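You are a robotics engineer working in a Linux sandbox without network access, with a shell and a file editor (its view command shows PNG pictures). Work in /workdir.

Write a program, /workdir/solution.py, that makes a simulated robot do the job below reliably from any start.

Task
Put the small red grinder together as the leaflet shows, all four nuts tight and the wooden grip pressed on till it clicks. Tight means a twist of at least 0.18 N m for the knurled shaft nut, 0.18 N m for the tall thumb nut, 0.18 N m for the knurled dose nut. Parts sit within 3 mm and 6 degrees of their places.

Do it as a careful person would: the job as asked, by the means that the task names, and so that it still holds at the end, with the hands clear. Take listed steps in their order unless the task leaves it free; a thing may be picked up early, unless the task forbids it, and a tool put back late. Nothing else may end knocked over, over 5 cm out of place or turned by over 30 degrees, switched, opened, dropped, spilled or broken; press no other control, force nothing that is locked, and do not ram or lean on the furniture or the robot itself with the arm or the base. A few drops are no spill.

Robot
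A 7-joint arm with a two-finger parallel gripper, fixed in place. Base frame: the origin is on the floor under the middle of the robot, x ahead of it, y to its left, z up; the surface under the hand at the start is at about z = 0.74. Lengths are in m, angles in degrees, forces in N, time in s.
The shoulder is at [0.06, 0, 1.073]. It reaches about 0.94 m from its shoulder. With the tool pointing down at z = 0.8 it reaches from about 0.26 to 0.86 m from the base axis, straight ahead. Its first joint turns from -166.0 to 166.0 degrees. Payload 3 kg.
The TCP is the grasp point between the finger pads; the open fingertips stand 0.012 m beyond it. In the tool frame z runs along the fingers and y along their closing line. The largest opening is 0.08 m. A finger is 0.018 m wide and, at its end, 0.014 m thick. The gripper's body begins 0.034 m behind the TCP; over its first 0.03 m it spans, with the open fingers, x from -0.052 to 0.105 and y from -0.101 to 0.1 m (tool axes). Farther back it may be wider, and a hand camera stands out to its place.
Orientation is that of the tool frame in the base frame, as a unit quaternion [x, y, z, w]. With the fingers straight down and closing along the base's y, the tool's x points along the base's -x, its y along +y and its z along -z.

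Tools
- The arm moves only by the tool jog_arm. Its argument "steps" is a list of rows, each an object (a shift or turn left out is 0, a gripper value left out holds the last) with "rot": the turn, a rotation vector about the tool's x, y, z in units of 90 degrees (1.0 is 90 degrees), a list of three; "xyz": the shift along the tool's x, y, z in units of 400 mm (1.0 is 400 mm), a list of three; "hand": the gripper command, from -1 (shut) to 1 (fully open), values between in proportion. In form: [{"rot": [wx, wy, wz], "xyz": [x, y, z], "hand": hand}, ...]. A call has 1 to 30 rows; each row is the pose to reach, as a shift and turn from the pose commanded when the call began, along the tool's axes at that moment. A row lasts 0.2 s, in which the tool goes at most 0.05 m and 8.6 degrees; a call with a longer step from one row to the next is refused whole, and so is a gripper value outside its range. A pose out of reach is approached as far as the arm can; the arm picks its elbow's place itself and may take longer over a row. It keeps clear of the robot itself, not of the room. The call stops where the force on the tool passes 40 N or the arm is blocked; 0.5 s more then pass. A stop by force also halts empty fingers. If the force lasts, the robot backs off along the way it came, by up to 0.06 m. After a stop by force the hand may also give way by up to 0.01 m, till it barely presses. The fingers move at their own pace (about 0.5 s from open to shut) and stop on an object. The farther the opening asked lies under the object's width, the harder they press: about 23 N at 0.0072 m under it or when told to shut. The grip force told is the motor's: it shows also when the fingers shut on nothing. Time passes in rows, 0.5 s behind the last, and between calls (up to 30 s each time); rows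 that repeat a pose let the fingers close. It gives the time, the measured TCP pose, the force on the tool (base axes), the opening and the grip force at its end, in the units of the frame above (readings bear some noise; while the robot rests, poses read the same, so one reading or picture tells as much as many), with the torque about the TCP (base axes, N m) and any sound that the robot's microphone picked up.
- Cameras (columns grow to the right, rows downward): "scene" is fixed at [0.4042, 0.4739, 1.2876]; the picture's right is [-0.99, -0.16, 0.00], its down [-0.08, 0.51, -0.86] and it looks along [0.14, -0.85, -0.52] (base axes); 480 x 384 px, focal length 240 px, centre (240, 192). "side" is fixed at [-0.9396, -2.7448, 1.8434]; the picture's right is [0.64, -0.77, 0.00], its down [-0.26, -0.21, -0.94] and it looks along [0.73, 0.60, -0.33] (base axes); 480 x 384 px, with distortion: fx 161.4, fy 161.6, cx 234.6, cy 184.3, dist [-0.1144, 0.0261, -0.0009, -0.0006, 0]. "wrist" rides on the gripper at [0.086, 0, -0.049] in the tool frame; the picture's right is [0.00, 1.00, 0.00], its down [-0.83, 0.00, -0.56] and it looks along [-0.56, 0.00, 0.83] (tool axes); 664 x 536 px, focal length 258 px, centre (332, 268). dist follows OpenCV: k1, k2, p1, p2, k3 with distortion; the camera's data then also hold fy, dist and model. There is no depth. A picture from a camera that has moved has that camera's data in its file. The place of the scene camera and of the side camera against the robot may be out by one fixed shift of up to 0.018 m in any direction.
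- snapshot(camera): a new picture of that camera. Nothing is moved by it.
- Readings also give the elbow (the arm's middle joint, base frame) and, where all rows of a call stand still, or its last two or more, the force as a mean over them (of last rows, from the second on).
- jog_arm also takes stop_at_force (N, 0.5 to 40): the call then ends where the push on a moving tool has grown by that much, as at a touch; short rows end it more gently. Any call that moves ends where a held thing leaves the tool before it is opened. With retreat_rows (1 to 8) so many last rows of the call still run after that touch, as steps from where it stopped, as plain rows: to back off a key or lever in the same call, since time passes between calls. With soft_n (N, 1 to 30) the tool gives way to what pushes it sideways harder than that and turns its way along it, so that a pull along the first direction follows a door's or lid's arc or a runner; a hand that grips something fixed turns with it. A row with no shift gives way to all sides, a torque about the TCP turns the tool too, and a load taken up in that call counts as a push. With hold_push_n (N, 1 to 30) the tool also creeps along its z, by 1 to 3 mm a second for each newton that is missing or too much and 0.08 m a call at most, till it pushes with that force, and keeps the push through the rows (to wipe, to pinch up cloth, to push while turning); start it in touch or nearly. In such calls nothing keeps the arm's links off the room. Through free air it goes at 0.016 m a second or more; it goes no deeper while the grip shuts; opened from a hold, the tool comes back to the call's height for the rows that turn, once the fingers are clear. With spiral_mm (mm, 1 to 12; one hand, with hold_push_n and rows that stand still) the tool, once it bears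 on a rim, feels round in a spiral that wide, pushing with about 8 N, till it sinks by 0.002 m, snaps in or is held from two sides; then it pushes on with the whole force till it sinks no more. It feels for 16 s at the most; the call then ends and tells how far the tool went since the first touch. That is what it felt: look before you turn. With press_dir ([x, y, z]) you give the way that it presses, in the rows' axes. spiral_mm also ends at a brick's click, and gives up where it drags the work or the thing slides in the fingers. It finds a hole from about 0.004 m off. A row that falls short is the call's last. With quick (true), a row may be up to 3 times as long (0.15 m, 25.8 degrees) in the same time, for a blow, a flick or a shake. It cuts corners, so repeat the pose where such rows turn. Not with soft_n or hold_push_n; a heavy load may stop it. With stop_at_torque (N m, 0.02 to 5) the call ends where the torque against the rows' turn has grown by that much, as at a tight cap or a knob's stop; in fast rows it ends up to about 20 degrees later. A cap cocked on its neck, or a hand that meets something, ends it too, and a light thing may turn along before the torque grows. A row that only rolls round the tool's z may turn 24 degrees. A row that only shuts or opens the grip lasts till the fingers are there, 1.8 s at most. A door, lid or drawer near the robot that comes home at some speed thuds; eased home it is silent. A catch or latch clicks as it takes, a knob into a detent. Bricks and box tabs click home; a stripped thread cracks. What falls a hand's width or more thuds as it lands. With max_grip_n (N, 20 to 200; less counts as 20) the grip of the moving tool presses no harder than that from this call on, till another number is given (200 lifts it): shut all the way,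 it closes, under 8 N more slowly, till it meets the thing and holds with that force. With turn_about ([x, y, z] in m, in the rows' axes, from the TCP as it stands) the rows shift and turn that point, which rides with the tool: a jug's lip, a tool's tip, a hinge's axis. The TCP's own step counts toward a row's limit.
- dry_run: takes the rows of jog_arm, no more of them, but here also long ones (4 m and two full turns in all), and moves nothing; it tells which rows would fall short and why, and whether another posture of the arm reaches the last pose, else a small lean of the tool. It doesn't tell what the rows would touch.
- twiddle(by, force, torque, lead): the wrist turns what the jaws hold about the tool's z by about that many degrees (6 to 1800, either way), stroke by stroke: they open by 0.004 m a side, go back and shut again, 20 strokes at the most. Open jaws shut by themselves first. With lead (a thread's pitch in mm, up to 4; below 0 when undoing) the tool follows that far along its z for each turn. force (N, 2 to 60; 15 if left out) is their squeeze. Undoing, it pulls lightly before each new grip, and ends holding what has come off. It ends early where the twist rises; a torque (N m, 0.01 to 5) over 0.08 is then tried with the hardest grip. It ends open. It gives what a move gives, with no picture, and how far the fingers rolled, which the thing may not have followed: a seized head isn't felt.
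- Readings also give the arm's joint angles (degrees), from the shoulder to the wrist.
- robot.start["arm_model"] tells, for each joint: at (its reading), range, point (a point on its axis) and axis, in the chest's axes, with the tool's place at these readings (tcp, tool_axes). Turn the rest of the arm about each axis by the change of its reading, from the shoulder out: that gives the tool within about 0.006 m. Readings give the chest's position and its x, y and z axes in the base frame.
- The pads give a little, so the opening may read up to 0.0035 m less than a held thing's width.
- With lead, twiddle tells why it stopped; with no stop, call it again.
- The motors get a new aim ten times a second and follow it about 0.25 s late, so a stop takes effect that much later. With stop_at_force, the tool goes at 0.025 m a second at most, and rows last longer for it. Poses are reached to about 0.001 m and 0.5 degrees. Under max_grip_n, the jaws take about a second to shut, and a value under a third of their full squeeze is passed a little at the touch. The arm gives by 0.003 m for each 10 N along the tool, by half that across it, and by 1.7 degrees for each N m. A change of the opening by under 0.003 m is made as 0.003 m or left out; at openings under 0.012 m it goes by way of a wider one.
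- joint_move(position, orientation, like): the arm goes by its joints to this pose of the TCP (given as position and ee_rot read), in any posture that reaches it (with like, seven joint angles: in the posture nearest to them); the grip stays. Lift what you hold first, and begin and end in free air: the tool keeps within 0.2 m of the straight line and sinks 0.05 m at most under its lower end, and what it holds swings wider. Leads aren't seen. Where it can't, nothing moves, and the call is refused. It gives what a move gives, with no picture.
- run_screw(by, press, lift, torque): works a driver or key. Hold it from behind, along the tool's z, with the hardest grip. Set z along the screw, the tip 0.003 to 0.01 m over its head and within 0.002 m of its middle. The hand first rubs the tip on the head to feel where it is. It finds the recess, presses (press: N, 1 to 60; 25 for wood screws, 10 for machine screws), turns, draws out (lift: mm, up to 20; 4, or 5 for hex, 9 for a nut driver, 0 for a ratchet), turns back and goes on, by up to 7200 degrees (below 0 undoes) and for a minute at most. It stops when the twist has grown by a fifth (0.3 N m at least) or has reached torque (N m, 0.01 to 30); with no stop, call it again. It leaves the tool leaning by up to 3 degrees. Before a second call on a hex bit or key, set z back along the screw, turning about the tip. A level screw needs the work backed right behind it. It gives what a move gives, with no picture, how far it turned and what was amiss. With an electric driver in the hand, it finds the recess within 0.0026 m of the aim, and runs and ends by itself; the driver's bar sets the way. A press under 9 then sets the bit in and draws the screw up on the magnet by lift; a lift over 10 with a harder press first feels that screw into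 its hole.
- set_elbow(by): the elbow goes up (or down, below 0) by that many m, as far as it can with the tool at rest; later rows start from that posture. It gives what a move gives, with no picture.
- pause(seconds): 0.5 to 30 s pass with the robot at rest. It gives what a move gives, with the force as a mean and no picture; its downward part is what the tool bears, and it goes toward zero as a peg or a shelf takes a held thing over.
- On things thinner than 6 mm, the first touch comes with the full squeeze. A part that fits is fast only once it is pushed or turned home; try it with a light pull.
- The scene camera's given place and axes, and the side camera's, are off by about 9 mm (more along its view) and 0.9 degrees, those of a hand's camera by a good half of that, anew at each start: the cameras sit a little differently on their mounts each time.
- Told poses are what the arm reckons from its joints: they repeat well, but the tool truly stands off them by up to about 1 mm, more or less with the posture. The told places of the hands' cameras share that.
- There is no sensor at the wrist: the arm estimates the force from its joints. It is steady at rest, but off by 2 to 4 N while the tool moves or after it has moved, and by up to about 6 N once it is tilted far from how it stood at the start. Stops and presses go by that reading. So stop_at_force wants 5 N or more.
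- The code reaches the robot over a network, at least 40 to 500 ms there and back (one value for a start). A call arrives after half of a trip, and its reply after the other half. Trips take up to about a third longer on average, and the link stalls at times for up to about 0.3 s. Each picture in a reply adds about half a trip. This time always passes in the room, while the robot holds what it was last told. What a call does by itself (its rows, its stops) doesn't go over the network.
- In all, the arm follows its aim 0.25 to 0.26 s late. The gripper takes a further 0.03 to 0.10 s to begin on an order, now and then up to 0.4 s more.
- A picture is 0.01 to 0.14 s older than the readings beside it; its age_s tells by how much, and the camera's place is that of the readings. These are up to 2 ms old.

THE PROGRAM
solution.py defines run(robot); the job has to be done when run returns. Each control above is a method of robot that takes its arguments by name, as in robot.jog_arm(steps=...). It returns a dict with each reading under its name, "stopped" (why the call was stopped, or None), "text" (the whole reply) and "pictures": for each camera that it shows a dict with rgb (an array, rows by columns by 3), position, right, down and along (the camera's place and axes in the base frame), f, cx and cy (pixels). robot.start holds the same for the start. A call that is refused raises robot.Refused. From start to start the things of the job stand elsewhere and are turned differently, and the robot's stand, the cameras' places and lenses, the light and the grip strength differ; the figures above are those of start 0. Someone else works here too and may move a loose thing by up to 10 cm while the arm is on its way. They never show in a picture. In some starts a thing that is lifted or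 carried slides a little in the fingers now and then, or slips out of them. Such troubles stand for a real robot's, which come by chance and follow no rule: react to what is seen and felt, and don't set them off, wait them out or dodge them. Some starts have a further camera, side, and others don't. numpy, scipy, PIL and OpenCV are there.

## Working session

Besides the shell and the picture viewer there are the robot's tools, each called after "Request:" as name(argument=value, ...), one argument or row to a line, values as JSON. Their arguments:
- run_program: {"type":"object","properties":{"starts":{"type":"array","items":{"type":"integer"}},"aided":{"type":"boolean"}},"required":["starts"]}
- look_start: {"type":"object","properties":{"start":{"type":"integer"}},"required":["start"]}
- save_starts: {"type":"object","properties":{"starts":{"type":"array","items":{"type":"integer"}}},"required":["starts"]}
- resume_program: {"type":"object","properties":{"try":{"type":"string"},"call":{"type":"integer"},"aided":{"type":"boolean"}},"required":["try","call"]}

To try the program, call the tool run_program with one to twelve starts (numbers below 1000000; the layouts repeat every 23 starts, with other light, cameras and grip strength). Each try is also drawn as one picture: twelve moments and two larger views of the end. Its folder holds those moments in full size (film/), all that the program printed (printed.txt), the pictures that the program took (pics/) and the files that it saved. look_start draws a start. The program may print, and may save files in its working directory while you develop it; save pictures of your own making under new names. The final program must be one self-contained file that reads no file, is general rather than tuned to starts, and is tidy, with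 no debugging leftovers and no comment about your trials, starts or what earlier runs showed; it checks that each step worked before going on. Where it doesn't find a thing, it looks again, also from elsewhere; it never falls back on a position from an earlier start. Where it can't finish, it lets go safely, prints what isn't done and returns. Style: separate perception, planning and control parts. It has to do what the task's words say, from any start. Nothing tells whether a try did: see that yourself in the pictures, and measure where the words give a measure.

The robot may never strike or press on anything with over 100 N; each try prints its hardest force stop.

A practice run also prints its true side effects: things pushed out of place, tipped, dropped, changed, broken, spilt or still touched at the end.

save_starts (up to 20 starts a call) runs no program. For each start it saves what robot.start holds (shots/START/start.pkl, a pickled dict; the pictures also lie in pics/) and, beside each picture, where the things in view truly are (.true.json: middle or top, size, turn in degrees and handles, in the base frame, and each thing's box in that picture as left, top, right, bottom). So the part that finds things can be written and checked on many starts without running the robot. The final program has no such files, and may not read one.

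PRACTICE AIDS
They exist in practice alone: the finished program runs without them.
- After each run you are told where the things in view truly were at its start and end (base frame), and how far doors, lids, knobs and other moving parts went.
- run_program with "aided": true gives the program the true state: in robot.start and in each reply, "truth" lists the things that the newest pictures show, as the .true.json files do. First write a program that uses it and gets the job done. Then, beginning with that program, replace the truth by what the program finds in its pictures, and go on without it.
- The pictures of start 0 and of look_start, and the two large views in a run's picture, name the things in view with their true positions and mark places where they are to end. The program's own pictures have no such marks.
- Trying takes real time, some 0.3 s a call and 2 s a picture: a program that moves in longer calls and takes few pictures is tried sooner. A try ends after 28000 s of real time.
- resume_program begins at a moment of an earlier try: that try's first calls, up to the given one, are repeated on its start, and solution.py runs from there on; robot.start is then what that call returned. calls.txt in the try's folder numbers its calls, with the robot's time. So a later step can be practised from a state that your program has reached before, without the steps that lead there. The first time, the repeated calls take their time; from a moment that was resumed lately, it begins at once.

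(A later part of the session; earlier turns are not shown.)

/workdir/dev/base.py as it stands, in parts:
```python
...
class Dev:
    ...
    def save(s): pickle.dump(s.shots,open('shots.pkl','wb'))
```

Request:
run_program(
  starts=[0],
  aided=true,
)

```text
start 0: the program ran to its end; ended at 147 s after 116 calls; force stops 0; side effects: none; picture: runs/004_start0/film.png
truly, at the start (base frame, m): burr carrier middle [0.608, -0.125, 0.747], turned 149.0 degrees; burr ring middle [0.589, 0.141, 0.744], turned 45.0 degrees; coil spring middle [0.673, 0.119, 0.747], turned -70.0 degrees; burr housing middle [0.786, 0.099, 0.765], turned -153.0 degrees; amber hopper middle [0.663, -0.304, 0.789], turned -133.0 degrees; finger guard middle [0.83, -0.152, 0.778], turned -142.0 degrees; large hopper lid middle [0.498, -0.509, 0.755], turned 138.0 degrees; doser star middle [0.447, -0.035, 0.75], turned 35.0 degrees; dose plate middle [0.332, -0.395, 0.747], turned -131.0 degrees; doser sweeper middle [0.143, -0.379, 0.746], turned -155.0 degrees; doser glass middle [0.322, -0.661, 0.779], turned 105.0 degrees; small doser lid middle [0.058, -0.482, 0.755], turned -107.0 degrees; grounds tray middle [0.258, -0.302, 0.748], turned -132.0 degrees; knurled shaft nut middle [0.788, -0.249, 0.747], turned 52.0 degrees; tall thumb nut middle [0.562, -0.184, 0.752], turned 13.0 degrees; tall thumb nut middle [0.63, 0.191, 0.751], turned -114.0 degrees
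truly, at the end (base frame, m): burr carrier middle [0.608, -0.125, 0.747], turned 149.0 degrees; burr ring middle [0.589, 0.141, 0.744], turned 45.0 degrees; coil spring middle [0.673, 0.119, 0.747], turned -70.0 degrees; burr housing middle [0.786, 0.099, 0.765], turned -153.0 degrees; finger guard middle [0.83, -0.152, 0.778], turned -142.0 degrees; doser star middle [0.447, -0.035, 0.75], turned 35.0 degrees; dose plate middle [0.332, -0.395, 0.747], turned -131.0 degrees; doser sweeper middle [0.143, -0.379, 0.746], turned -155.0 degrees; doser glass middle [0.322, -0.661, 0.779], turned 105.0 degrees; small doser lid middle [0.058, -0.482, 0.755], turned -107.0 degrees; grounds tray middle [0.258, -0.302, 0.748], turned -132.0 degrees; knurled shaft nut middle [0.788, -0.249, 0.747], turned 52.0 degrees; tall thumb nut middle [0.63, 0.191, 0.751], turned -114.0 degrees; knurled dose nut middle [0.26, -0.562, 0.749], turned -152.0 degrees; wooden lever grip middle [0.638, -0.033, 0.751], turned -37.0 degrees
0.3973109722137451 dict_keys(['stopped', 'text', 'time', 'position', 'ee_rot', 'force', 'ft_torque', 'opening', 'grasp_force', 'joint angles', 'elbow', "joints allow a turn about the tool's z of", 'chest position', 'chest axes', 'truth', 'pictures']) [] time: 0.8
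position: [0.3709, -0.3276, 1.1566]
ee_rot: [0.0, 1.0, 0.0, 0.0]
force: [1.6, 0.7, 1.8]
ft_torque: [-0.03, 0.17, 0.13]
opening: 0.0799
grasp_force: 0.1
joint angles: [1.0, -26.6, -40.3, 126.1, -17.4, 75.5, -31.7]
elbow: [-0.024, -0.0549, 1.3839]
joints allow a turn about the tool's z of: [160.0, -210.0]
chest position: [0.0001, 0.0001, 1.073]
chest axes: [[1.0, 0.0, 0.0], [0.0, 1.0, 0.0], [0.0, 0.0, 1.0]]
0.6113390922546387 dict_keys(['stopped', 'text', 'taken', 'truth', 'pictures'])
guard refused it found no way there; nothing moved
```

```bash
cd /workdir; ls runs/004_start0; cat > dev/sheet.py <<'EOF'
import pickle,sys,numpy as np
from PIL import Image, ImageDraw
def sheet(ims,cols,out,labels=None):
    w,h=ims[0].size; rows=(len(ims)+cols-1)//cols
    W=Image.new('RGB',(w*cols,h*rows))
    for i,im in enumerate(ims):
        im=im.copy()
        if labels: ImageDraw.Draw(im).text((3,3),str(labels[i]),fill=(255,255,0))
        W.paste(im,((i%cols)*w,(i//cols)*h))
    W.save(out)
def crop(rgb,box,scale):
    im=Image.fromarray(rgb).crop(box); return im.resize((int(im.width*scale),int(im.height*scale)),Image.BICUBIC)
EOF
python3 -c "
import sys; sys.path.insert(0,'dev')
from sheet import *
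S=pickle.load(open('runs/004_start0/shots.pkl','rb'))
print([(i,s['tag']) for i,s in enumerate(S)])
sheet([crop(s['rgb'],(170,110,500,400),2.2) for s in S[3:7]],2,'v/a.png')
sheet([crop(s['rgb'],(150,90,520,420),2) for s in S[7:10]+[S[1]]],2,'v/b.png')
sheet([crop(s['rgb'],(222,180,442,350),2.2) for s in S[10:19]],3,'v/c.png',[s['tag'] for s in S[10:19]])
sheet([crop(s['rgb'],(222,180,442,350),2.2) for s in S[19:]],3,'v/d.png',[s['tag'] for s in S[19:]])
"
```

```text
calls.txt
film
film.png
pics
printed.txt
shots.pkl
solution.py
[(0, 'body-45'), (1, 'body-135'), (2, 'body45'), (3, 'top-45'), (4, 'top-135'), (5, 'top45'), (6, 'toptop'), (7, 'doser-45'), (8, 'doser45'), (9, 'dosertop'), (10, 'carrier'), (11, 'ring'), (12, 'spring'), (13, 'housing'), (14, 'housing2'), (15, 'hopper'), (16, 'llid'), (17, 'star'), (18, 'plate'), (19, 'sweeper'), (20, 'glass'), (21, 'slid'), (22, 'tray'), (23, 'thumb'), (24, 'grip'), (25, 'rack')]
```

View /workdir/v/a.png

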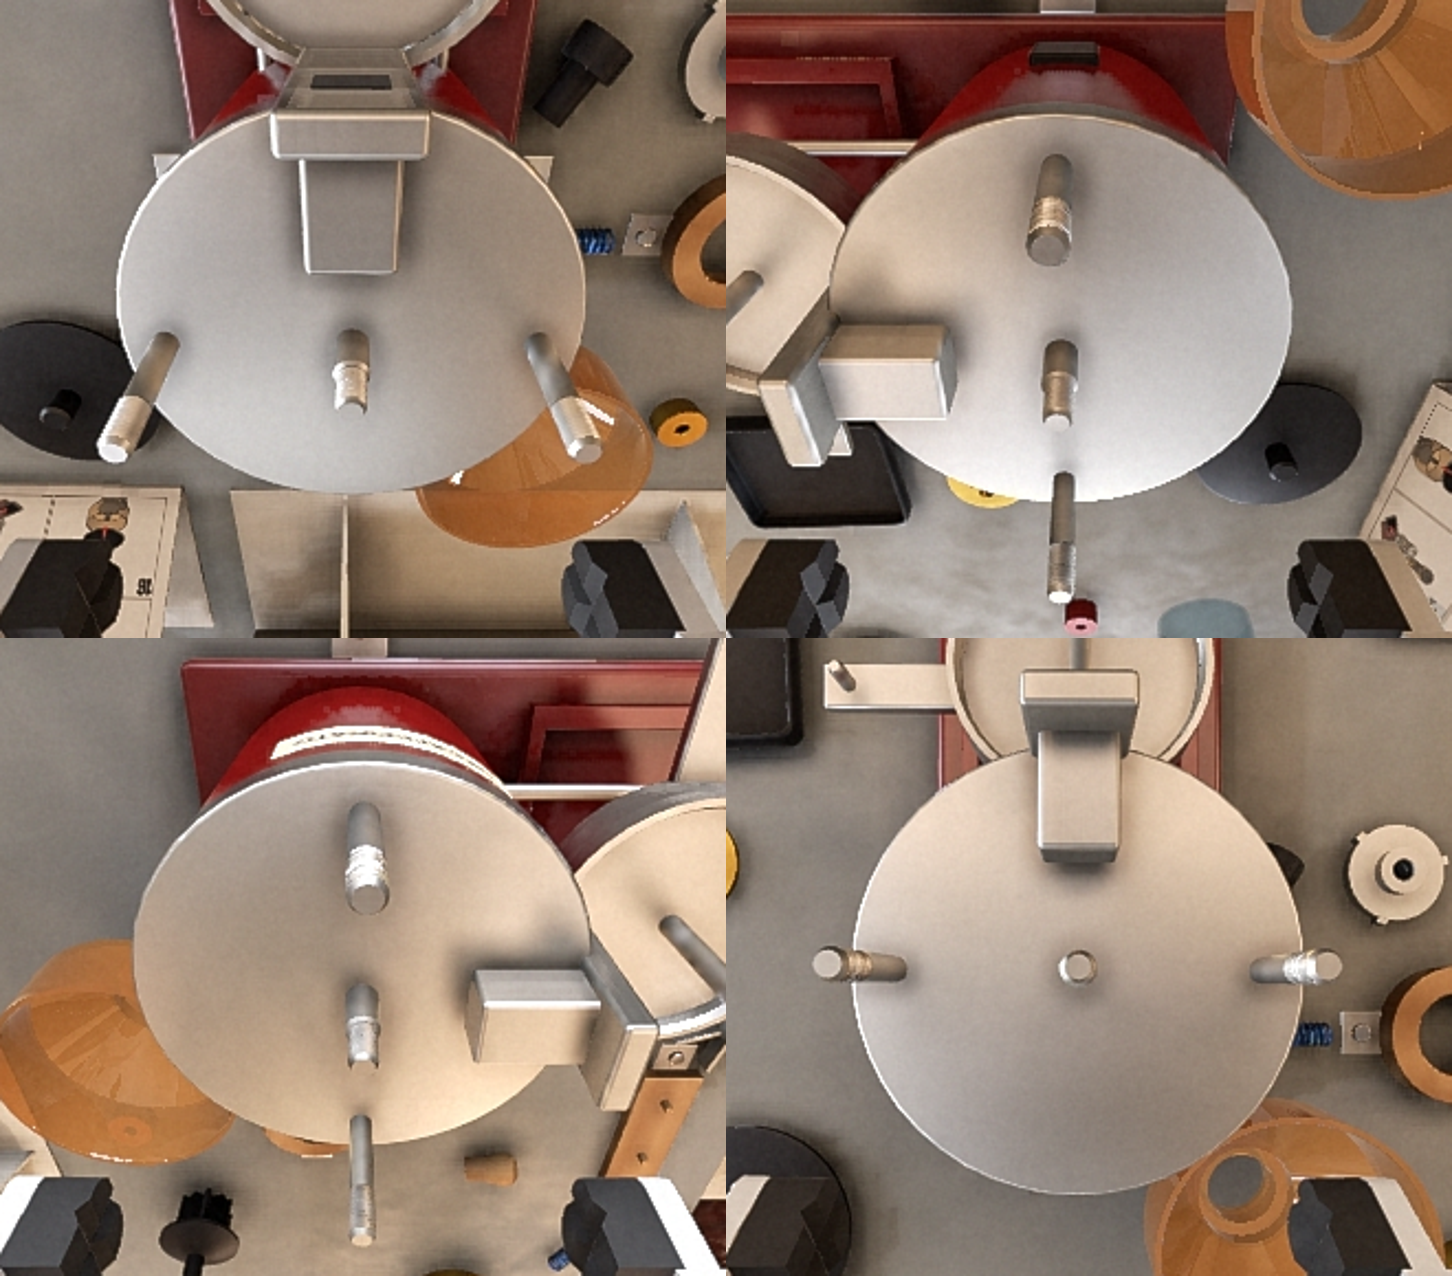

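View /workdir/v/b.png

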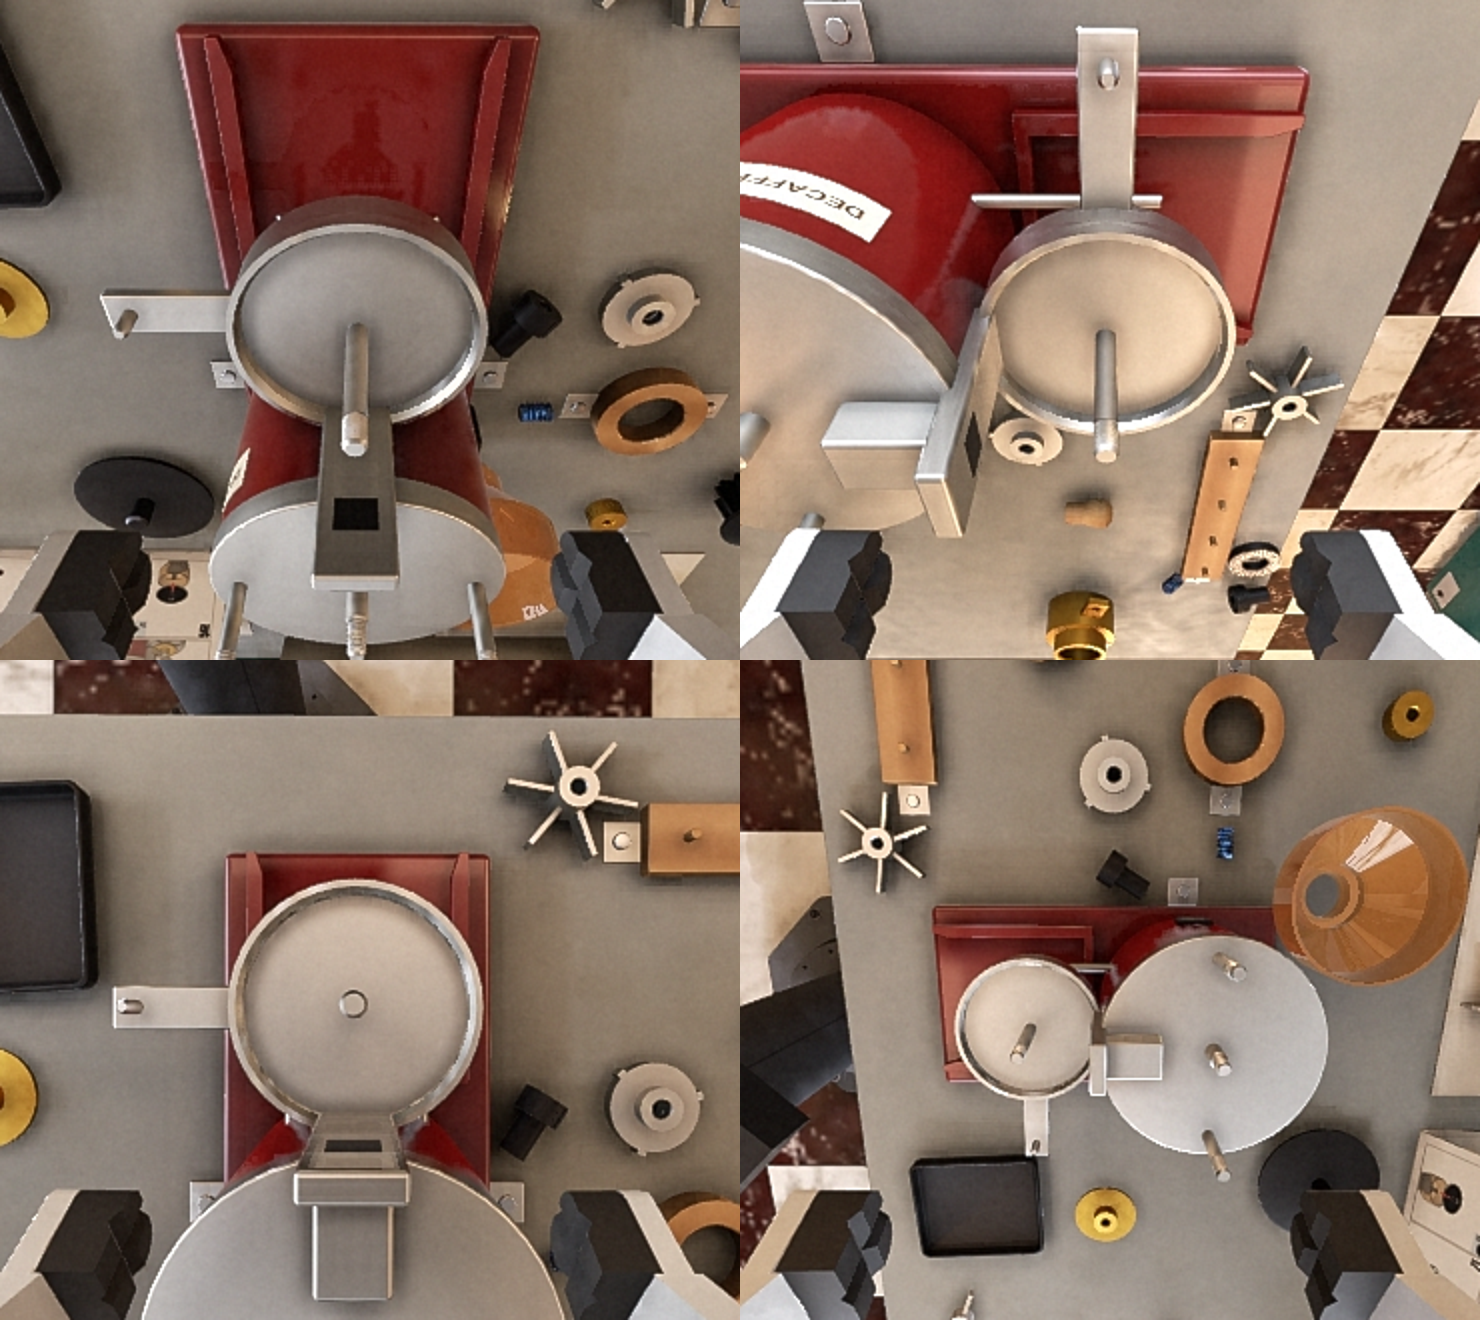

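View /workdir/v/c.png

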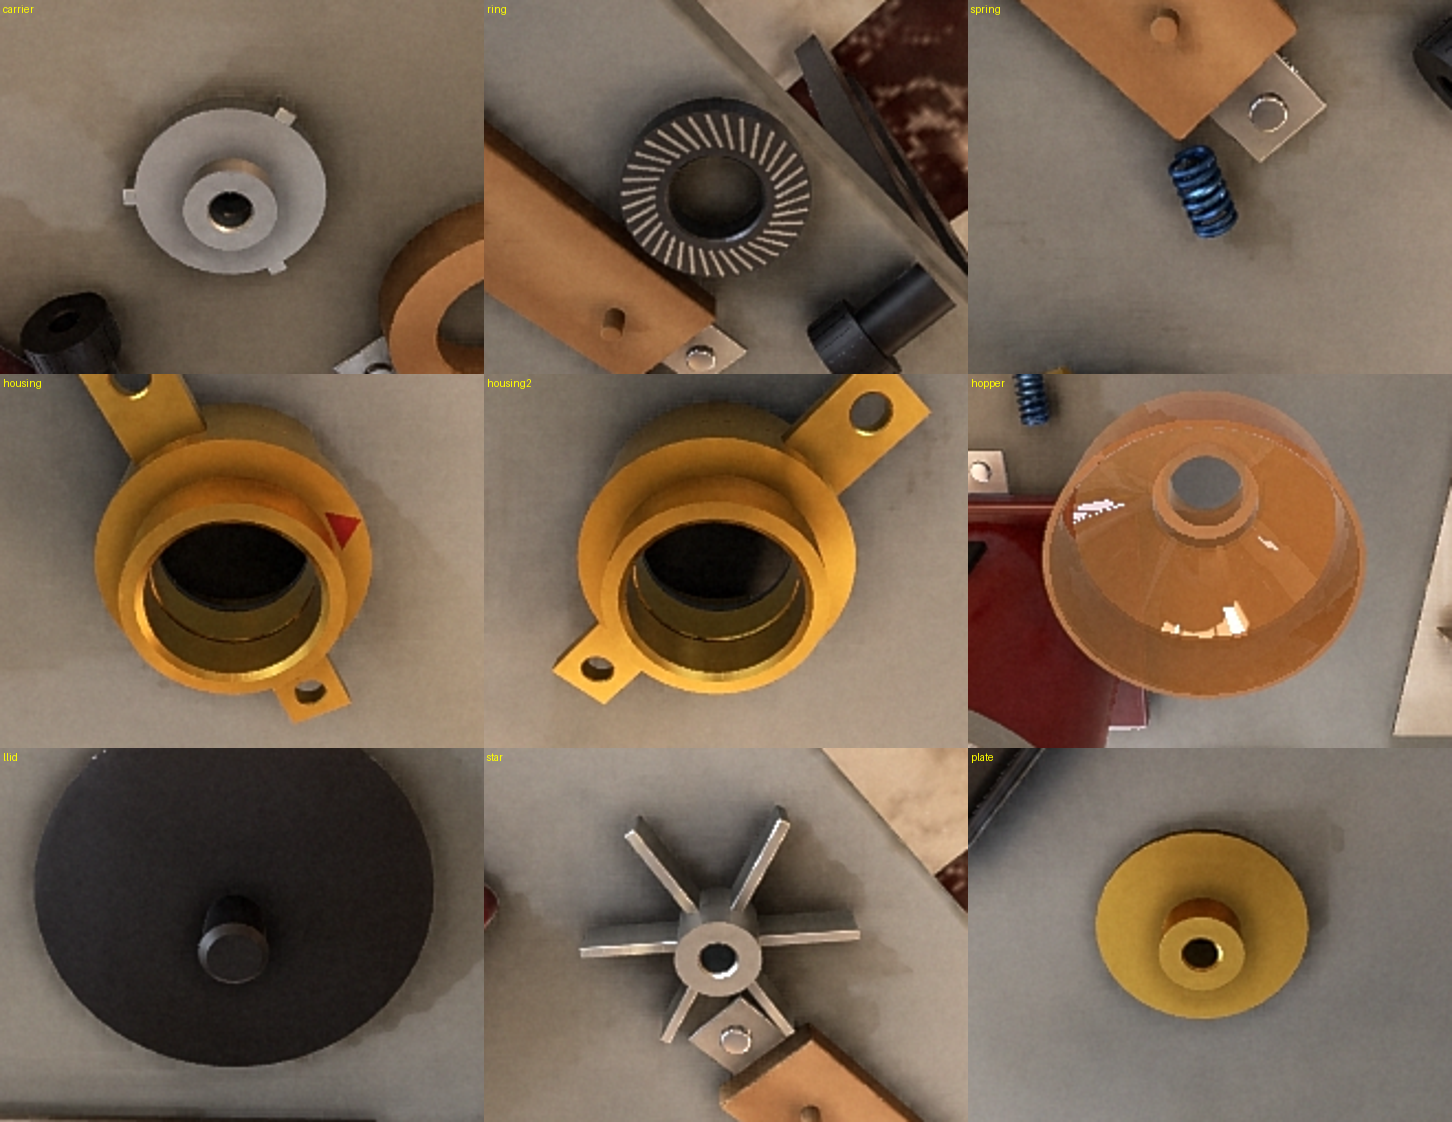

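View /workdir/v/d.png

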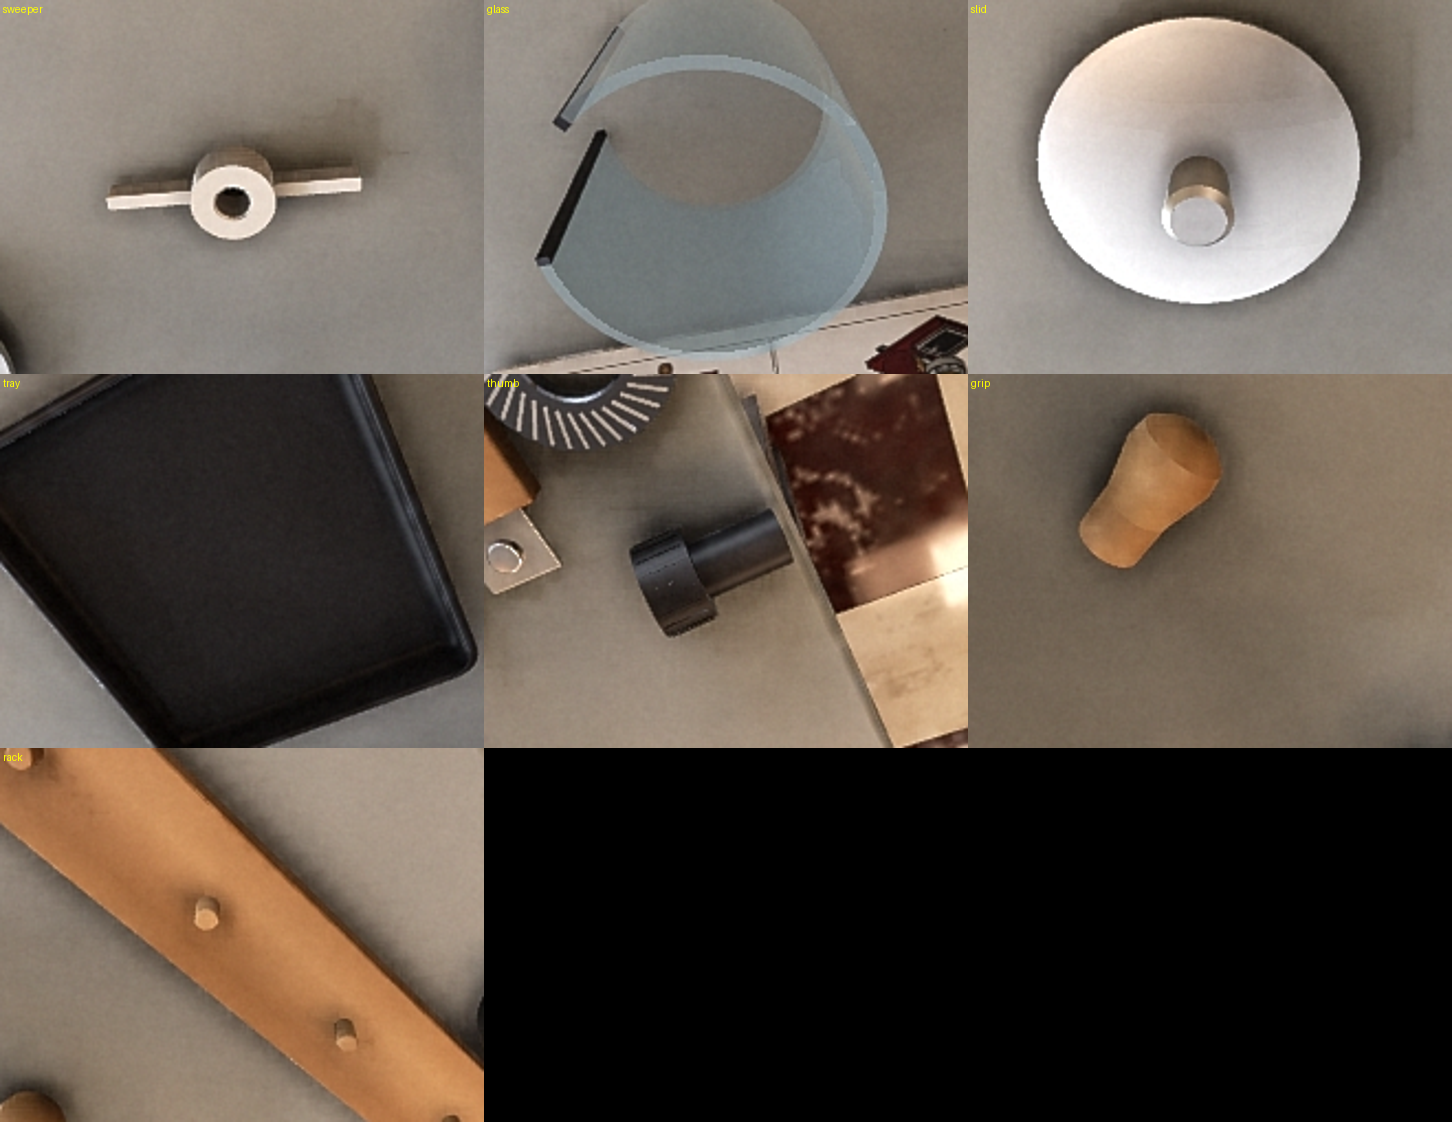

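```bash
cd /workdir; cat > dev/ba.py <<'EOF'
import sys,pickle,numpy as np,cv2,time
sys.path.insert(0,'dev')
from base import *
from scipy.optimize import least_squares
np.set_printoptions(precision=4,suppress=True,linewidth=150)
def told(s): 
    R=np.c_[s['right'],s['down'],s['along']]; u,_,vt=np.linalg.svd(R); return np.array(s['position']),u@vt
def campose(s,x):
    p,R=told(s); return p+R@x[:3],R@Rot.from_rotvec(x[3:6]).as_matrix()
def matches(S):
    sift=cv2.SIFT_create(3000,contrastThreshold=0.02); F=[]
    m=np.full((536,664),255,np.uint8); m[480:]=0; m[330:,:250]=0; m[330:,410:]=0
    for s in S:
        k,d=sift.detectAndCompute(cv2.cvtColor(s['rgb'],cv2.COLOR_RGB2GRAY),m); F.append((np.array([q.pt for q in k])+0.25,d))
    bf=cv2.BFMatcher(); out=[]
    for i in range(len(S)):
        for j in range(i):
            pi,Ri=told(S[i]);pj,Rj=told(S[j])
            if np.linalg.norm(pi-pj)<0.02 or np.linalg.norm(pi-pj)>0.35: continue
            mm=[a for a,b in bf.knnMatch(F[i][1],F[j][1],2) if a.distance<0.7*b.distance]
            if len(mm)<8: continue
            out.append((i,j,F[i][0][[a.queryIdx for a in mm]],F[j][0][[a.trainIdx for a in mm]]))
    return out
def rays(uv,x):
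    f=257.6*(1+x[6]); q=(uv-[332+x[8],268+x[9]])/f; q=q*(1+x[7]*(q**2).sum(1,keepdims=True)); return np.c_[q,np.ones(len(q))]
def res(x,S,M):
    o=[]
    for i,j,a,b in M:
        pi,Ri=campose(S[i],x);pj,Rj=campose(S[j],x)
        A=rays(a,x)@Ri.T;B=rays(b,x)@Rj.T;t=pj-pi
        na=np.cross(t,B);nb=np.cross(t,A)
        e=(A*na).sum(1); g=np.sqrt(((na@Ri)[:,:2]**2).sum(1)+((nb@Rj)[:,:2]**2).sum(1))
        o.append(257.6*e/g)
    return np.concatenate(o)
def solve(S,M,free):
    x=np.zeros(10)
    for sc in (3,1,0.3):
        def f(y):
            x[free]=y; return res(x,S,M)
        r=least_squares(f,x[free],loss='cauchy',f_scale=sc,x_scale=np.array([.005]*3+[.01]*3+[.01,.01,1,1])[free]); x[free]=r.x
    e=res(x,S,M); return x,np.median(abs(e)),(abs(e)<0.7).mean(),len(e)
if __name__=='__main__':
    S=pickle.load(open(sys.argv[1],'rb')); M=matches(S); print(len(M))
    for free in ([0,1,2,3,4,5],[0,1,2,3,4,5,6],list(range(8)),list(range(10))):
        x,*r=solve(S,M,free); print(x[:3]*1000,np.degrees(x[3:6]),x[6:],r)
    for k in range(3):
        x,*r=solve(S,M[k::3],list(range(6))); print(x[:3]*1000,np.degrees(x[3:6]),x[6:],r)
EOF
time python3 dev/ba.py runs/004_start0/shots.pkl
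```

```text
98
[ 1.2855  0.3842 -1.9984] [-0.0597  0.2141 -0.2197] [0. 0. 0. 0.] [np.float64(0.3179368876553516), np.float64(0.5988587731811698), 3505]
[ 1.2264  0.4307 -2.4735] [-0.0544  0.2221 -0.2332] [0.0015 0.     0.     0.    ] [np.float64(0.324404335204058), np.float64(0.5985734664764621), 3505]
[ 1.2268  0.4301 -2.472 ] [-0.0544  0.2221 -0.2332] [0.0015 0.     0.     0.    ] [np.float64(0.3244126458326787), np.float64(0.5985734664764621), 3505]
[ 1.5114  0.4371 -2.3557] [-0.0482  0.2618 -0.2191] [ 0.0011 -0.0004  0.4015 -0.0454] [np.float64(0.319749196334734), np.float64(0.5965763195435093), 3505]
[ 0.9356  0.8723 -1.5432] [ 0.0201  0.2358 -0.2316] [0. 0. 0. 0.] [np.float64(0.300020678783799), np.float64(0.6374714394516374), 1313]
[ 1.9047  0.3337 -1.8397] [-0.0588  0.2056 -0.2641] [0. 0. 0. 0.] [np.float64(0.7761611033503343), np.float64(0.48454636091724823), 1003]
[ 1.0787  0.616  -4.199 ] [-0.0674  0.2007 -0.1625] [0. 0. 0. 0.] [np.float64(0.23972158013943437), np.float64(0.6551724137931034), 1189]
real	0m17.699s
user	0m24.795s
sys	0m0.563s
```

```bash
cd /workdir; cat > dev/tri.py <<'EOF'
import sys; sys.path.insert(0,'dev')
from ba import *
S=pickle.load(open('runs/004_start0/shots.pkl','rb'))
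X0=np.r_[0.00129,0.00038,-0.002,np.radians([-0.06,0.214,-0.22]),0,0,0,0]
def ray(i,uv):
    p,R=campose(S[i],X0); d=R@rays(np.array([uv],float),X0)[0]; return p,d/np.linalg.norm(d)
def tri(*rs):
    A=np.zeros((3,3));B=np.zeros(3)
    for o,d in rs:
        M=np.eye(3)-np.outer(d,d);A+=M;B+=M@o
    P=np.linalg.solve(A,B); return P
def hit(r,z): o,d=r; return o+d*(z-o[2])/d[2]
def a(k,x,y): return ray(3+k,(170+(x-726*(k%2))/2.2,110+(y-638*(k//2))/2.2))
def b(k,x,y): return ray([7,8,9,1][k],(150+(x-740*(k%2))/2,90+(y-660*(k//2))/2))
def c(k,x,y): return ray(10+k,(222+(x-484*(k%3))/2.2,180+(y-374*(k//3))/2.2))
def d(k,x,y): return ray(19+k,(222+(x-484*(k%3))/2.2,180+(y-374*(k//3))/2.2))
if __name__=='__main__':
    L=tri(a(0,112,455),a(3,826,963),a(1,1060,597),a(2,370,897)); R=tri(a(0,583,451),a(3,1327,966),a(1,1047,247),a(2,363,1238)); C=tri(a(0,350,408),a(3,1077,966),a(1,1058,422),a(2,364,1062))
    print(L,R,C,np.linalg.norm(L-R))
    o=(L+R)/2; o[2]=0.74; ey=(L-R); ey[2]=0; ey/=np.linalg.norm(ey); ex=np.cross(ey,[0,0,1]); B=np.array([ex,ey,[0,0,1]])
    print(o,np.degrees(np.arctan2(ex[1],ex[0])))
    f=lambda n,P:print(n,np.round(B@(P-o)*1000,1))
    f('L',L);f('R',R);f('C',C)
    f('Lbase',tri(a(0,168,342),a(2,363,812),a(1,1064,480)));f('Rbase',tri(a(0,538,342),a(1,1055,170),a(2,361,1122)))
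    f('doser top',tri(b(0,353,448),b(1,1106,455),b(2,353,1003)));f('doser base',tri(b(0,358,331),b(1,1105,338)))
    f('peg top',tri(b(0,121,333),b(1,1108,81),b(2,124,1005)))
    f('lever c1',tri(b(0,100,292),b(2,114,987),b(1,1138,28)));f('lever c2',tri(b(0,102,333),b(2,114,1028),b(1,1078,28)))
    f('base c1',tri(b(0,178,28),b(2,226,855),b(1,1308,70)));f('base c2',tri(b(0,538,28),b(2,490,855)))
    f('wall top1',tri(a(0,273,116),a(3,1022,672),b(0,313,576),b(2,295,1175)));f('wall top2',tri(a(0,429,158),a(3,1138,704),b(2,410,1204)))
    f('chute1',tri(a(0,306,272),a(3,1038,846),b(2,313,1299)));f('chute2',tri(a(0,396,272),a(3,1119,846),b(2,392,1299)))
    f('rail tip',tri(b(0,207,38),b(2,245,853),b(1,1302,114)));f('rail tip2',tri(b(0,510,38),b(2,469,853)))
    f('rail back',tri(b(1,1014,114),a(2,533,707)))
    f('base back',tri(a(2,183,660),ray(2,(0,0))) if 0 else hit(a(2,183,660),0.752))
    f('rod1',tri(b(1,973,202),b(0,281,217)) ); f('rod1b',tri(b(1,1161,202),b(0,281,217)))
    for z in (.85,.855,.86): f('plate',hit(a(3,853,966),z)); f('plate',hit(a(3,1304,966),z))
    for z in (.83,.84): f('cup',hit(b(2,229,1003),z));f('cup',hit(b(2,483,1003),z));f('cupin',hit(b(2,239,1003),z))
    f('brk',hit(b(2,191,1182),.742));f('brk',hit(b(2,524,1182),.742))
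EOF
python3 dev/tri.py
```

```text
[ 0.4881 -0.325   0.9298] [ 0.5647 -0.2486  0.9285] [ 0.5261 -0.287   0.9141] 0.10816641706652447
[ 0.5264 -0.2868  0.74  ] 134.9511866338255
L [  0.   54.1 189.8]
R [  0.  -54.1 188.5]
C [  0.    0.4 174.1]
Lbase [ -0.2  54.4 145. ]
Rbase [  0.3 -54.3 145.2]
doser top [112.    0.2 158. ]
doser base [111.7  -0.6 100.2]
peg top [112.1  89.5 102.3]
lever c1 [120.4 100.2  87.5]
lever c2 [103.8 100.6  91.8]
base c1 [198.6  74.2   9.9]
base c2 [199.2 -73.7  11.8]
wall top1 [ 70.   13.7 176.1]
wall top2 [ 62.8 -14.2 176.3]
chute1 [ 32.   10.6 162.5]
chute2 [ 32.1 -10.6 162.6]
rail tip [196.4  60.2  21.7]
rail tip2 [197.2 -60.1  22. ]
rail back [72.2 58.8 20.1]
base back [-73.2  74.7  12. ]
rod1 [80.  31.2 11. ]
rod1b [135.   32.8  50.5]
plate [  1.8  80.1 110. ]
plate [  2.6 -80.6 110. ]
plate [  1.6  78.1 115. ]
plate [  2.4 -78.6 115. ]
plate [  1.5  76.1 120. ]
plate [  2.3 -76.6 120. ]
cup [113.7  52.1  90. ]
cup [114.  -52.4  90. ]
cupin [113.7  48.   90. ]
cup [113.5  49.6 100. ]
cup [113.8 -50.  100. ]
cupin [113.5  45.7 100. ]
brk [11.6 96.6  2. ]
brk [ 11.8 -97.4   2. ]
```

```bash
cd /workdir
cat > src/a_geometry.py <<'EOF'
"""Assembles the small red grinder as its leaflet shows.

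The file has four parts: geometry (frames, solids and the drawings of the kit), perception
(finding and measuring things with the wrist camera), planning (reach and clearance) and control
(moving the arm and fitting the parts).
"""
import itertools

import cv2
import numpy as np
from scipy.spatial.transform import Rotation

MM = 0.001
DEG = np.pi / 180
X, Y, Z = np.eye(3)


# ======================================================================================
# Geometry
# ======================================================================================

def frame(position=(0, 0, 0), rotation=None):
    pose = np.eye(4)
    pose[:3, 3] = position
    if rotation is not None:
        pose[:3, :3] = rotation
    return pose


def turn(vector):
    return cv2.Rodrigues(np.asarray(vector, float))[0]


def turn_vector(rotation):
    return Rotation.from_matrix(rotation[:3, :3]).as_rotvec()


def inverse(pose):
    return frame(-pose[:3, :3].T @ pose[:3, 3], pose[:3, :3].T)


def apply(pose, points):
    return np.asarray(points) @ pose[:3, :3].T + pose[:3, 3]


def shifted(pose, shift):
    return frame(pose[:3, 3] + shift, pose[:3, :3])


def nudged(pose, step):
    """The pose shifted by step[:3] and turned about its own origin by step[3:], in the parent's axes."""
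    return frame(pose[:3, 3] + step[:3], turn(step[3:6]) @ pose[:3, :3])


def unit(vectors):
    vectors = np.asarray(vectors, float)
    return vectors / (np.linalg.norm(vectors, axis=-1, keepdims=True) + 1e-12)


def wrap(angle):
    return (angle + np.pi) % (2 * np.pi) - np.pi


def heading(vector):
    return float(np.arctan2(vector[1], vector[0]))


def level(angle):
    return np.array([np.cos(angle), np.sin(angle), 0.0])


def line_points(start, end, step):
    count = int(np.clip(np.linalg.norm(end - start) / step, 1, 40))
    share = (np.arange(count)[:, None] + 0.5) / count
    return start + share * (end - start), np.tile(unit(end - start), (count, 1))


class Round:
    """A cylinder, cone or tube along z, given in mm; radius and bore may be (bottom, top) pairs."""

    def __init__(self, z0, z1, radius, bore=0.0, at=(0, 0), gap=0.0, rims="bt"):
        self.z = np.array([z0, z1]) * MM
        self.radius = np.ones(2) * radius * MM
        self.bore = np.ones(2) * bore * MM
        self.at = np.array([at[0], at[1], 0.0]) * MM
        self.gap = gap * DEG
        self.rims = rims

    def circle(self, radius, z, step):
        count = int(np.clip(2 * np.pi * radius / step, 10, 90))
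        angle = self.gap + (np.arange(count) + 0.5) * 2 * (np.pi - self.gap) / count
        cos, sin = np.cos(angle), np.sin(angle)
        return self.at + np.c_[radius * cos, radius * sin, 0 * cos + z], np.c_[-sin, cos, 0 * cos]

    def outline(self, eye, step):
        """Points and directions of the edges that may show from the eye."""
        found = [self.circle(radii[end], self.z[end], step) for end in (0, 1) if "bt"[end] in self.rims
                 for radii in (self.radius, self.bore) if radii[end] > 0]
        eye = eye - self.at
        slope = (self.radius[1] - self.radius[0]) / (self.z[1] - self.z[0])
        cosine = (self.radius[0] + slope * (eye[2] - self.z[0])) / (np.hypot(eye[0], eye[1]) + 1e-9)
        if abs(cosine) < 0.95 and self.z[1] - self.z[0] > 2.5 * MM:
            for side in (-1, 1):
                angle = heading(eye) + side * np.arccos(cosine)
                if abs(wrap(angle)) >= self.gap:
                    ends = self.at + self.radius[:, None] * level(angle) + self.z[:, None] * Z
                    found.append(line_points(ends[0], ends[1], step))
        return found

    def distance(self, points):
        """About how far the points are outside the solid (below 0 inside)."""
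        local = points - self.at
        rho = np.hypot(local[..., 0], local[..., 1])
        share = np.clip((local[..., 2] - self.z[0]) / (self.z[1] - self.z[0]), 0, 1)
        across = rho - (self.radius[0] + share * (self.radius[1] - self.radius[0]))
        if self.bore.any():
            across = np.maximum(across, self.bore[0] + share * (self.bore[1] - self.bore[0]) - rho)
        if self.gap:
            across = np.maximum(across, rho * (self.gap - np.abs(np.arctan2(local[..., 1], local[..., 0]))))
        along = np.maximum(self.z[0] - local[..., 2], local[..., 2] - self.z[1])
        return np.where((across > 0) & (along > 0), np.hypot(across, along), np.maximum(across, along))

    def bounds(self):
        reach = self.radius.max()
        return self.at + [-reach, -reach, self.z[0]], self.at + [reach, reach, self.z[1]]

    def hides(self, points, eye):
        enter, leave = box_crossing(points, eye, *self.bounds())
        hidden = np.zeros(len(points), bool)
        near = np.flatnonzero(enter < leave)
        if len(near):
            count = 40 if self.bore.any() else 12
            share = enter[near, None] + (leave - enter)[near, None] * np.linspace(0.02, 0.98, count)
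            samples = points[near, None] + share[..., None] * (eye - points[near, None])
            hidden[near] = (self.distance(samples) < -0.15 * MM).any(axis=1)
        return hidden


class Block:
    """A box given in mm by its x, y and z spans, then turned about z by yaw degrees."""

    def __init__(self, xs, ys, zs, yaw=0.0):
        self.low, self.high = np.sort(np.array([xs, ys, zs], float) * MM).T
        self.axes = turn(Z * yaw * DEG)

    def outline(self, eye, step):
        found = []
        for axis in range(3):
            if self.high[axis] - self.low[axis] < 2.5 * MM:
                continue
            for first, second in itertools.product((self.low, self.high), repeat=2):
                start = self.low.copy()
                start[axis - 1], start[axis - 2] = first[axis - 1], second[axis - 2]
                end = start.copy()
                end[axis] = self.high[axis]
                found.append(line_points(self.axes @ start, self.axes @ end, step))
        return found

    def distance(self, points):
        local = points @ self.axes
        outside = np.maximum(self.low - local, local - self.high)
        return np.linalg.norm(np.maximum(outside, 0), axis=-1) + np.minimum(outside.max(axis=-1), 0)

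    def bounds(self):
        corners = np.array(list(itertools.product(*zip(self.low, self.high)))) @ self.axes.T
        return corners.min(axis=0), corners.max(axis=0)

    def hides(self, points, eye):
        enter, leave = box_crossing(points @ self.axes, eye @ self.axes,
                                    self.low + 0.15 * MM, self.high - 0.15 * MM)
        return enter < leave


def box_crossing(points, eye, low, high):
    """Where the lines from the points (0) to the eye (1) enter and leave a box."""
    way = eye - points + 1e-12
    first, second = (low - points) / way, (high - points) / way
    return np.maximum(np.minimum(first, second).max(axis=1), 0), np.minimum(np.maximum(first, second).min(axis=1), 1)


class Shape:
    """A thing made of solids."""

    def __init__(self, *solids):
        self.solids = solids
        lows, highs = zip(*(solid.bounds() for solid in solids))
        self.low, self.high = np.min(lows, axis=0), np.max(highs, axis=0)
        self.middle = (self.low + self.high) / 2
        self.span = float(np.linalg.norm(self.high - self.low)) / 2

    def hides(self, points, eye):
        hidden = np.zeros(len(points), bool)
        near = np.flatnonzero(np.less(*box_crossing(points, eye, self.low, self.high)))
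        for solid in self.solids if len(near) else ():
            hidden[near] |= solid.hides(points[near], eye)
        return hidden

    def outline(self, eye, step):
        points, ways = map(np.vstack, zip(*(edge for solid in self.solids for edge in solid.outline(eye, step))))
        seen = ~self.hides(points, eye)
        return points[seen], ways[seen]

    def distance(self, points):
        return np.min([solid.distance(points) for solid in self.solids], axis=0)
EOF
cat > dev/dims.py <<'EOF'
"""dev tool: joint fit of drawing dimensions + hand-eye on stored shots"""
import sys,pickle,numpy as np,cv2
sys.path[:0]=['dev','src']
import a_geometry as G
from a_geometry import *
from sheet import *
np.set_printoptions(precision=3,suppress=True,linewidth=160)
def told(s):
    u,_,vt=np.linalg.svd(np.c_[s['right'],s['down'],s['along']]); return frame(s['position'],u@vt)
def proj(T,P):
    q=apply(T,P); return 257.6*q[:,:2]/q[:,2:]+[331.5,267.5]
def prep(s):
    if 'img' not in s: s['img']=cv2.GaussianBlur(np.sqrt(s['rgb'].astype(np.float32)+8),(0,0),0.6)
    return s['img']
def search(img,uv,n,R):
    t=np.arange(-R-1,R+1.01,0.25); tan=np.c_[-n[:,1],n[:,0]]
    prof=0
    for k in (-1,0,1):
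        q=(uv[:,None]+k*tan[:,None]+t[None,:,None]*n[:,None]).astype(np.float32)
        prof=prof+cv2.remap(img,q[...,0],q[...,1],cv2.INTER_CUBIC,borderMode=cv2.BORDER_REPLICATE)/3
    g=np.linalg.norm(prof[:,4:]-prof[:,:-4],axis=2); t=t[2:-2]
    pk=(g[:,1:-1]>=g[:,:-2])&(g[:,1:-1]>g[:,2:])
    sc=np.where(pk,np.minimum(g[:,1:-1],3)*np.exp(-.5*(t[1:-1]/(0.7*R))**2),0)
    i=sc.argmax(1)+1; r=np.arange(len(uv)); a,b,c=g[r,i-1],g[r,i],g[r,i+1]
    off=t[i]+0.25*np.clip(0.5*(a-c)/(a-2*b+c-1e-9),-1,1)
    return off,np.where(sc.max(1)>0,b,0)
_lp=G.line_points
def lp(a,b,step):
    n=10; sh=(np.arange(n)[:,None]+.5)/n; return a+sh*(b-a),np.tile(unit(b-a),(n,1))
def circ(self,radius,z,step):
    n=60; ang=self.gap+(np.arange(n)+.5)*2*(np.pi-self.gap)/n; c,s=np.cos(ang),np.sin(ang)
    return self.at+np.c_[radius*c,radius*s,0*c+z],np.c_[-s,c,0*c]
def fixed():
    G.line_points=lp; G.Round.circle=circ
def allpts(shape,eye):
    return map(np.vstack,zip(*(e for s in shape.solids for e in s.outline(eye,0.003))))
def okmask(uv): 
    return (uv[:,0]>6)&(uv[:,0]<658)&(uv[:,1]>6)&(uv[:,1]<490)&~((uv[:,1]>350)&(abs(uv[:,0]-332)>92))
def solve(build,P,sig,items,Rs=(6,4,3,2,1.5,1.5),mask=okmask):
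    """P dict of params; sig dict of prior sigmas (free ones); items: list of (shot, fn(P)->T_cam_model)"""
    fixed(); P=dict(P); P0=dict(P); keys=list(sig)
    for R in Rs:
        sh=build(P); obs=[]
        for s,fn in items:
            T=fn(P); eye=inverse(T)[:3,3]; p,w=allpts(sh,eye); uv=proj(T,p); d=proj(T,p+w*1e-4)-uv; n=unit(np.c_[-d[:,1],d[:,0]])
            m=~sh.hides(p,eye)&mask(uv)&(apply(T,p)[:,2]>0.02); 
            if not m.any(): continue
            off,g=search(prep(s),uv[m],n[m],R)
            obs.append((fn,eye,m,uv[m]+off[:,None]*n[m],n[m],np.clip((g-0.15)/0.5,0,1)))
        def res(Q):
            sh=build(Q); o=[]
            for fn,eye,m,tg,n,w in obs:
                p,_=allpts(sh,eye)
                o.append(((proj(fn(Q),p[m])-tg)*n).sum(1) if len(p)==len(m) else np.zeros(m.sum()))
            return np.concatenate(o)
        w0=np.concatenate([o[5] for o in obs]); r0=res(P)
        J=np.array([(res({**P,k:P[k]+0.01})-r0)/0.01 for k in keys]).T; J[abs(J)>500]=0
        s_=np.array([sig[k] for k in keys]); d0=np.array([P[k]-P0[k] for k in keys]); dx=np.zeros(len(keys))
        for it in range(8):
            r=r0+J@dx; w=w0/(1+(r/(0.25*R))**2)
            H=J.T@(w[:,None]*J)+np.diag(1/s_**2); dx=-np.linalg.solve(H,J.T@(w*r0)+d0/s_**2)
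        for k,v in zip(keys,dx): P[k]+=v
    sd=np.sqrt(np.diag(np.linalg.inv(H)))
    return P,dict(zip(keys,sd)),np.median(abs(r[w0>.5]))
def cal(P): return frame(np.array([P['cx'],P['cy'],P['cz']])*MM,turn(np.array([P['ca'],P['cb'],P['cc']])*DEG))
def overlay(s,sh,T,scale=3,box=None):
    eye=inverse(T)[:3,3]; p,_=sh.outline(eye,0.002); uv=proj(T,p)
    if box is None:
        lo=np.maximum(uv.min(0)-10,0).astype(int); hi=np.minimum(uv.max(0)+10,[664,536]).astype(int); box=(*lo,*hi)
    im=np.array(crop(s['rgb'],box,scale))
    for u,v in (uv-box[:2]+.5)*scale-.5: cv2.circle(im,(int(round(u)),int(round(v))),1,(0,255,0),-1)
    return Image.fromarray(im)
EOF
cat > dev/fit_body.py <<'EOF'
from dims import *
S=pickle.load(open('runs/004_start0/shots.pkl','rb'))
def build(P):
    g=type('g',(),P)
    return Shape(Block((g.b0,g.b1),(-g.bw,g.bw),(0,g.bh)),Round(g.bh,g.p0,g.rc),Round(g.p0,g.p1,g.rp),
      Round(g.p1,g.c1,g.cr,rims='b'),Round(g.c1,g.ct,g.cr2,rims='t'),Round(g.p1,g.st,g.sr,at=(0,g.sy)),Round(g.p1,g.st,g.sr,at=(0,-g.sy)),
      Block((g.w0,g.w1),(-g.ww,g.ww),(95,g.wt)),Block((g.h0,g.w0),(-g.hw,g.hw),(g.p1,g.ht)),
      Round(g.d0,g.df,g.dr,at=(g.dx,0),rims='b'),Round(g.df,g.d1,g.dr,bore=g.di,at=(g.dx,0),rims='t'),Round(g.df,g.dt,g.ds,at=(g.dx,0)),
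      Block((g.dx-g.lw,g.dx+g.lw),(40,g.l1),(g.lt-5,g.lt)),Round(g.lt,g.pt,g.pr,at=(g.dx,g.py)),
      Block((g.r0,g.r1),(g.ri,g.ro),(g.bh,g.rt)),Block((g.r0,g.r1),(-g.ri,-g.ro),(g.bh,g.rt)))
D=dict(b0=-73,b1=199,bw=75,bh=12,p0=136,p1=144,rc=64,rp=66,c1=160,cr=5,cr2=4,ct=174,st=189,sr=4,sy=54,w0=63,w1=70,ww=14,wt=176,h0=32,hw=11,ht=163,
 d0=95,df=100,dr=47,di=43,d1=112,dx=112,dt=158,ds=4,lw=8,l1=100,lt=90,pt=102,pr=3,py=90,r0=72,r1=180,ri=53,ro=59,rt=21)
P=dict(D,cx=1.29,cy=.38,cz=-2,ca=-.06,cb=.214,cc=-.22,x=526.4,y=-286.8,z=740,yaw=134.95)
sig={k:3 for k in D}; sig.update(cx=2,cy=2,cz=2,ca=.2,cb=.2,cc=.2,x=2,y=2,z=0.5,yaw=1)
for i in range(10):
    for a in 'xyz': P[f'{a}{i}']=0; sig[f'{a}{i}']=0.05
def mk(i): return lambda P: inverse(shifted(told(S[i]),np.array([P[f'{a}{i}'] for a in 'xyz'])*MM)@cal(P))@frame(np.array([P['x'],P['y'],P['z']])*MM,turn(Z*P['yaw']*DEG))
items=[(S[i],mk(i)) for i in range(10)]
P,sd,e=solve(build,P,sig,items)
print(e,' '.join(f'{k}={P[k]:.2f}' for k in sig))
pickle.dump(P,open('dev/body0.pkl','wb'))
sheet([overlay(S[i],build(P),mk(i)(P),2.2,(160,70,510,400)) for i in (3,4,7,8)],2,'v/a.png')
EOF
time PYTHONPATH=dev python3 dev/fit_body.py
```

```text
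Traceback (most recent call last):
  File "/workdir/dev/fit_body.py", line 1, in <module>
    from dims import *
  File "/workdir/dev/dims.py", line 2, in <module>
    import sys,pickle,numpy as np,cv2
ModuleNotFoundError: No module named 'cv2'

real	0m0.234s
user	0m0.199s
sys	0m0.027s
```

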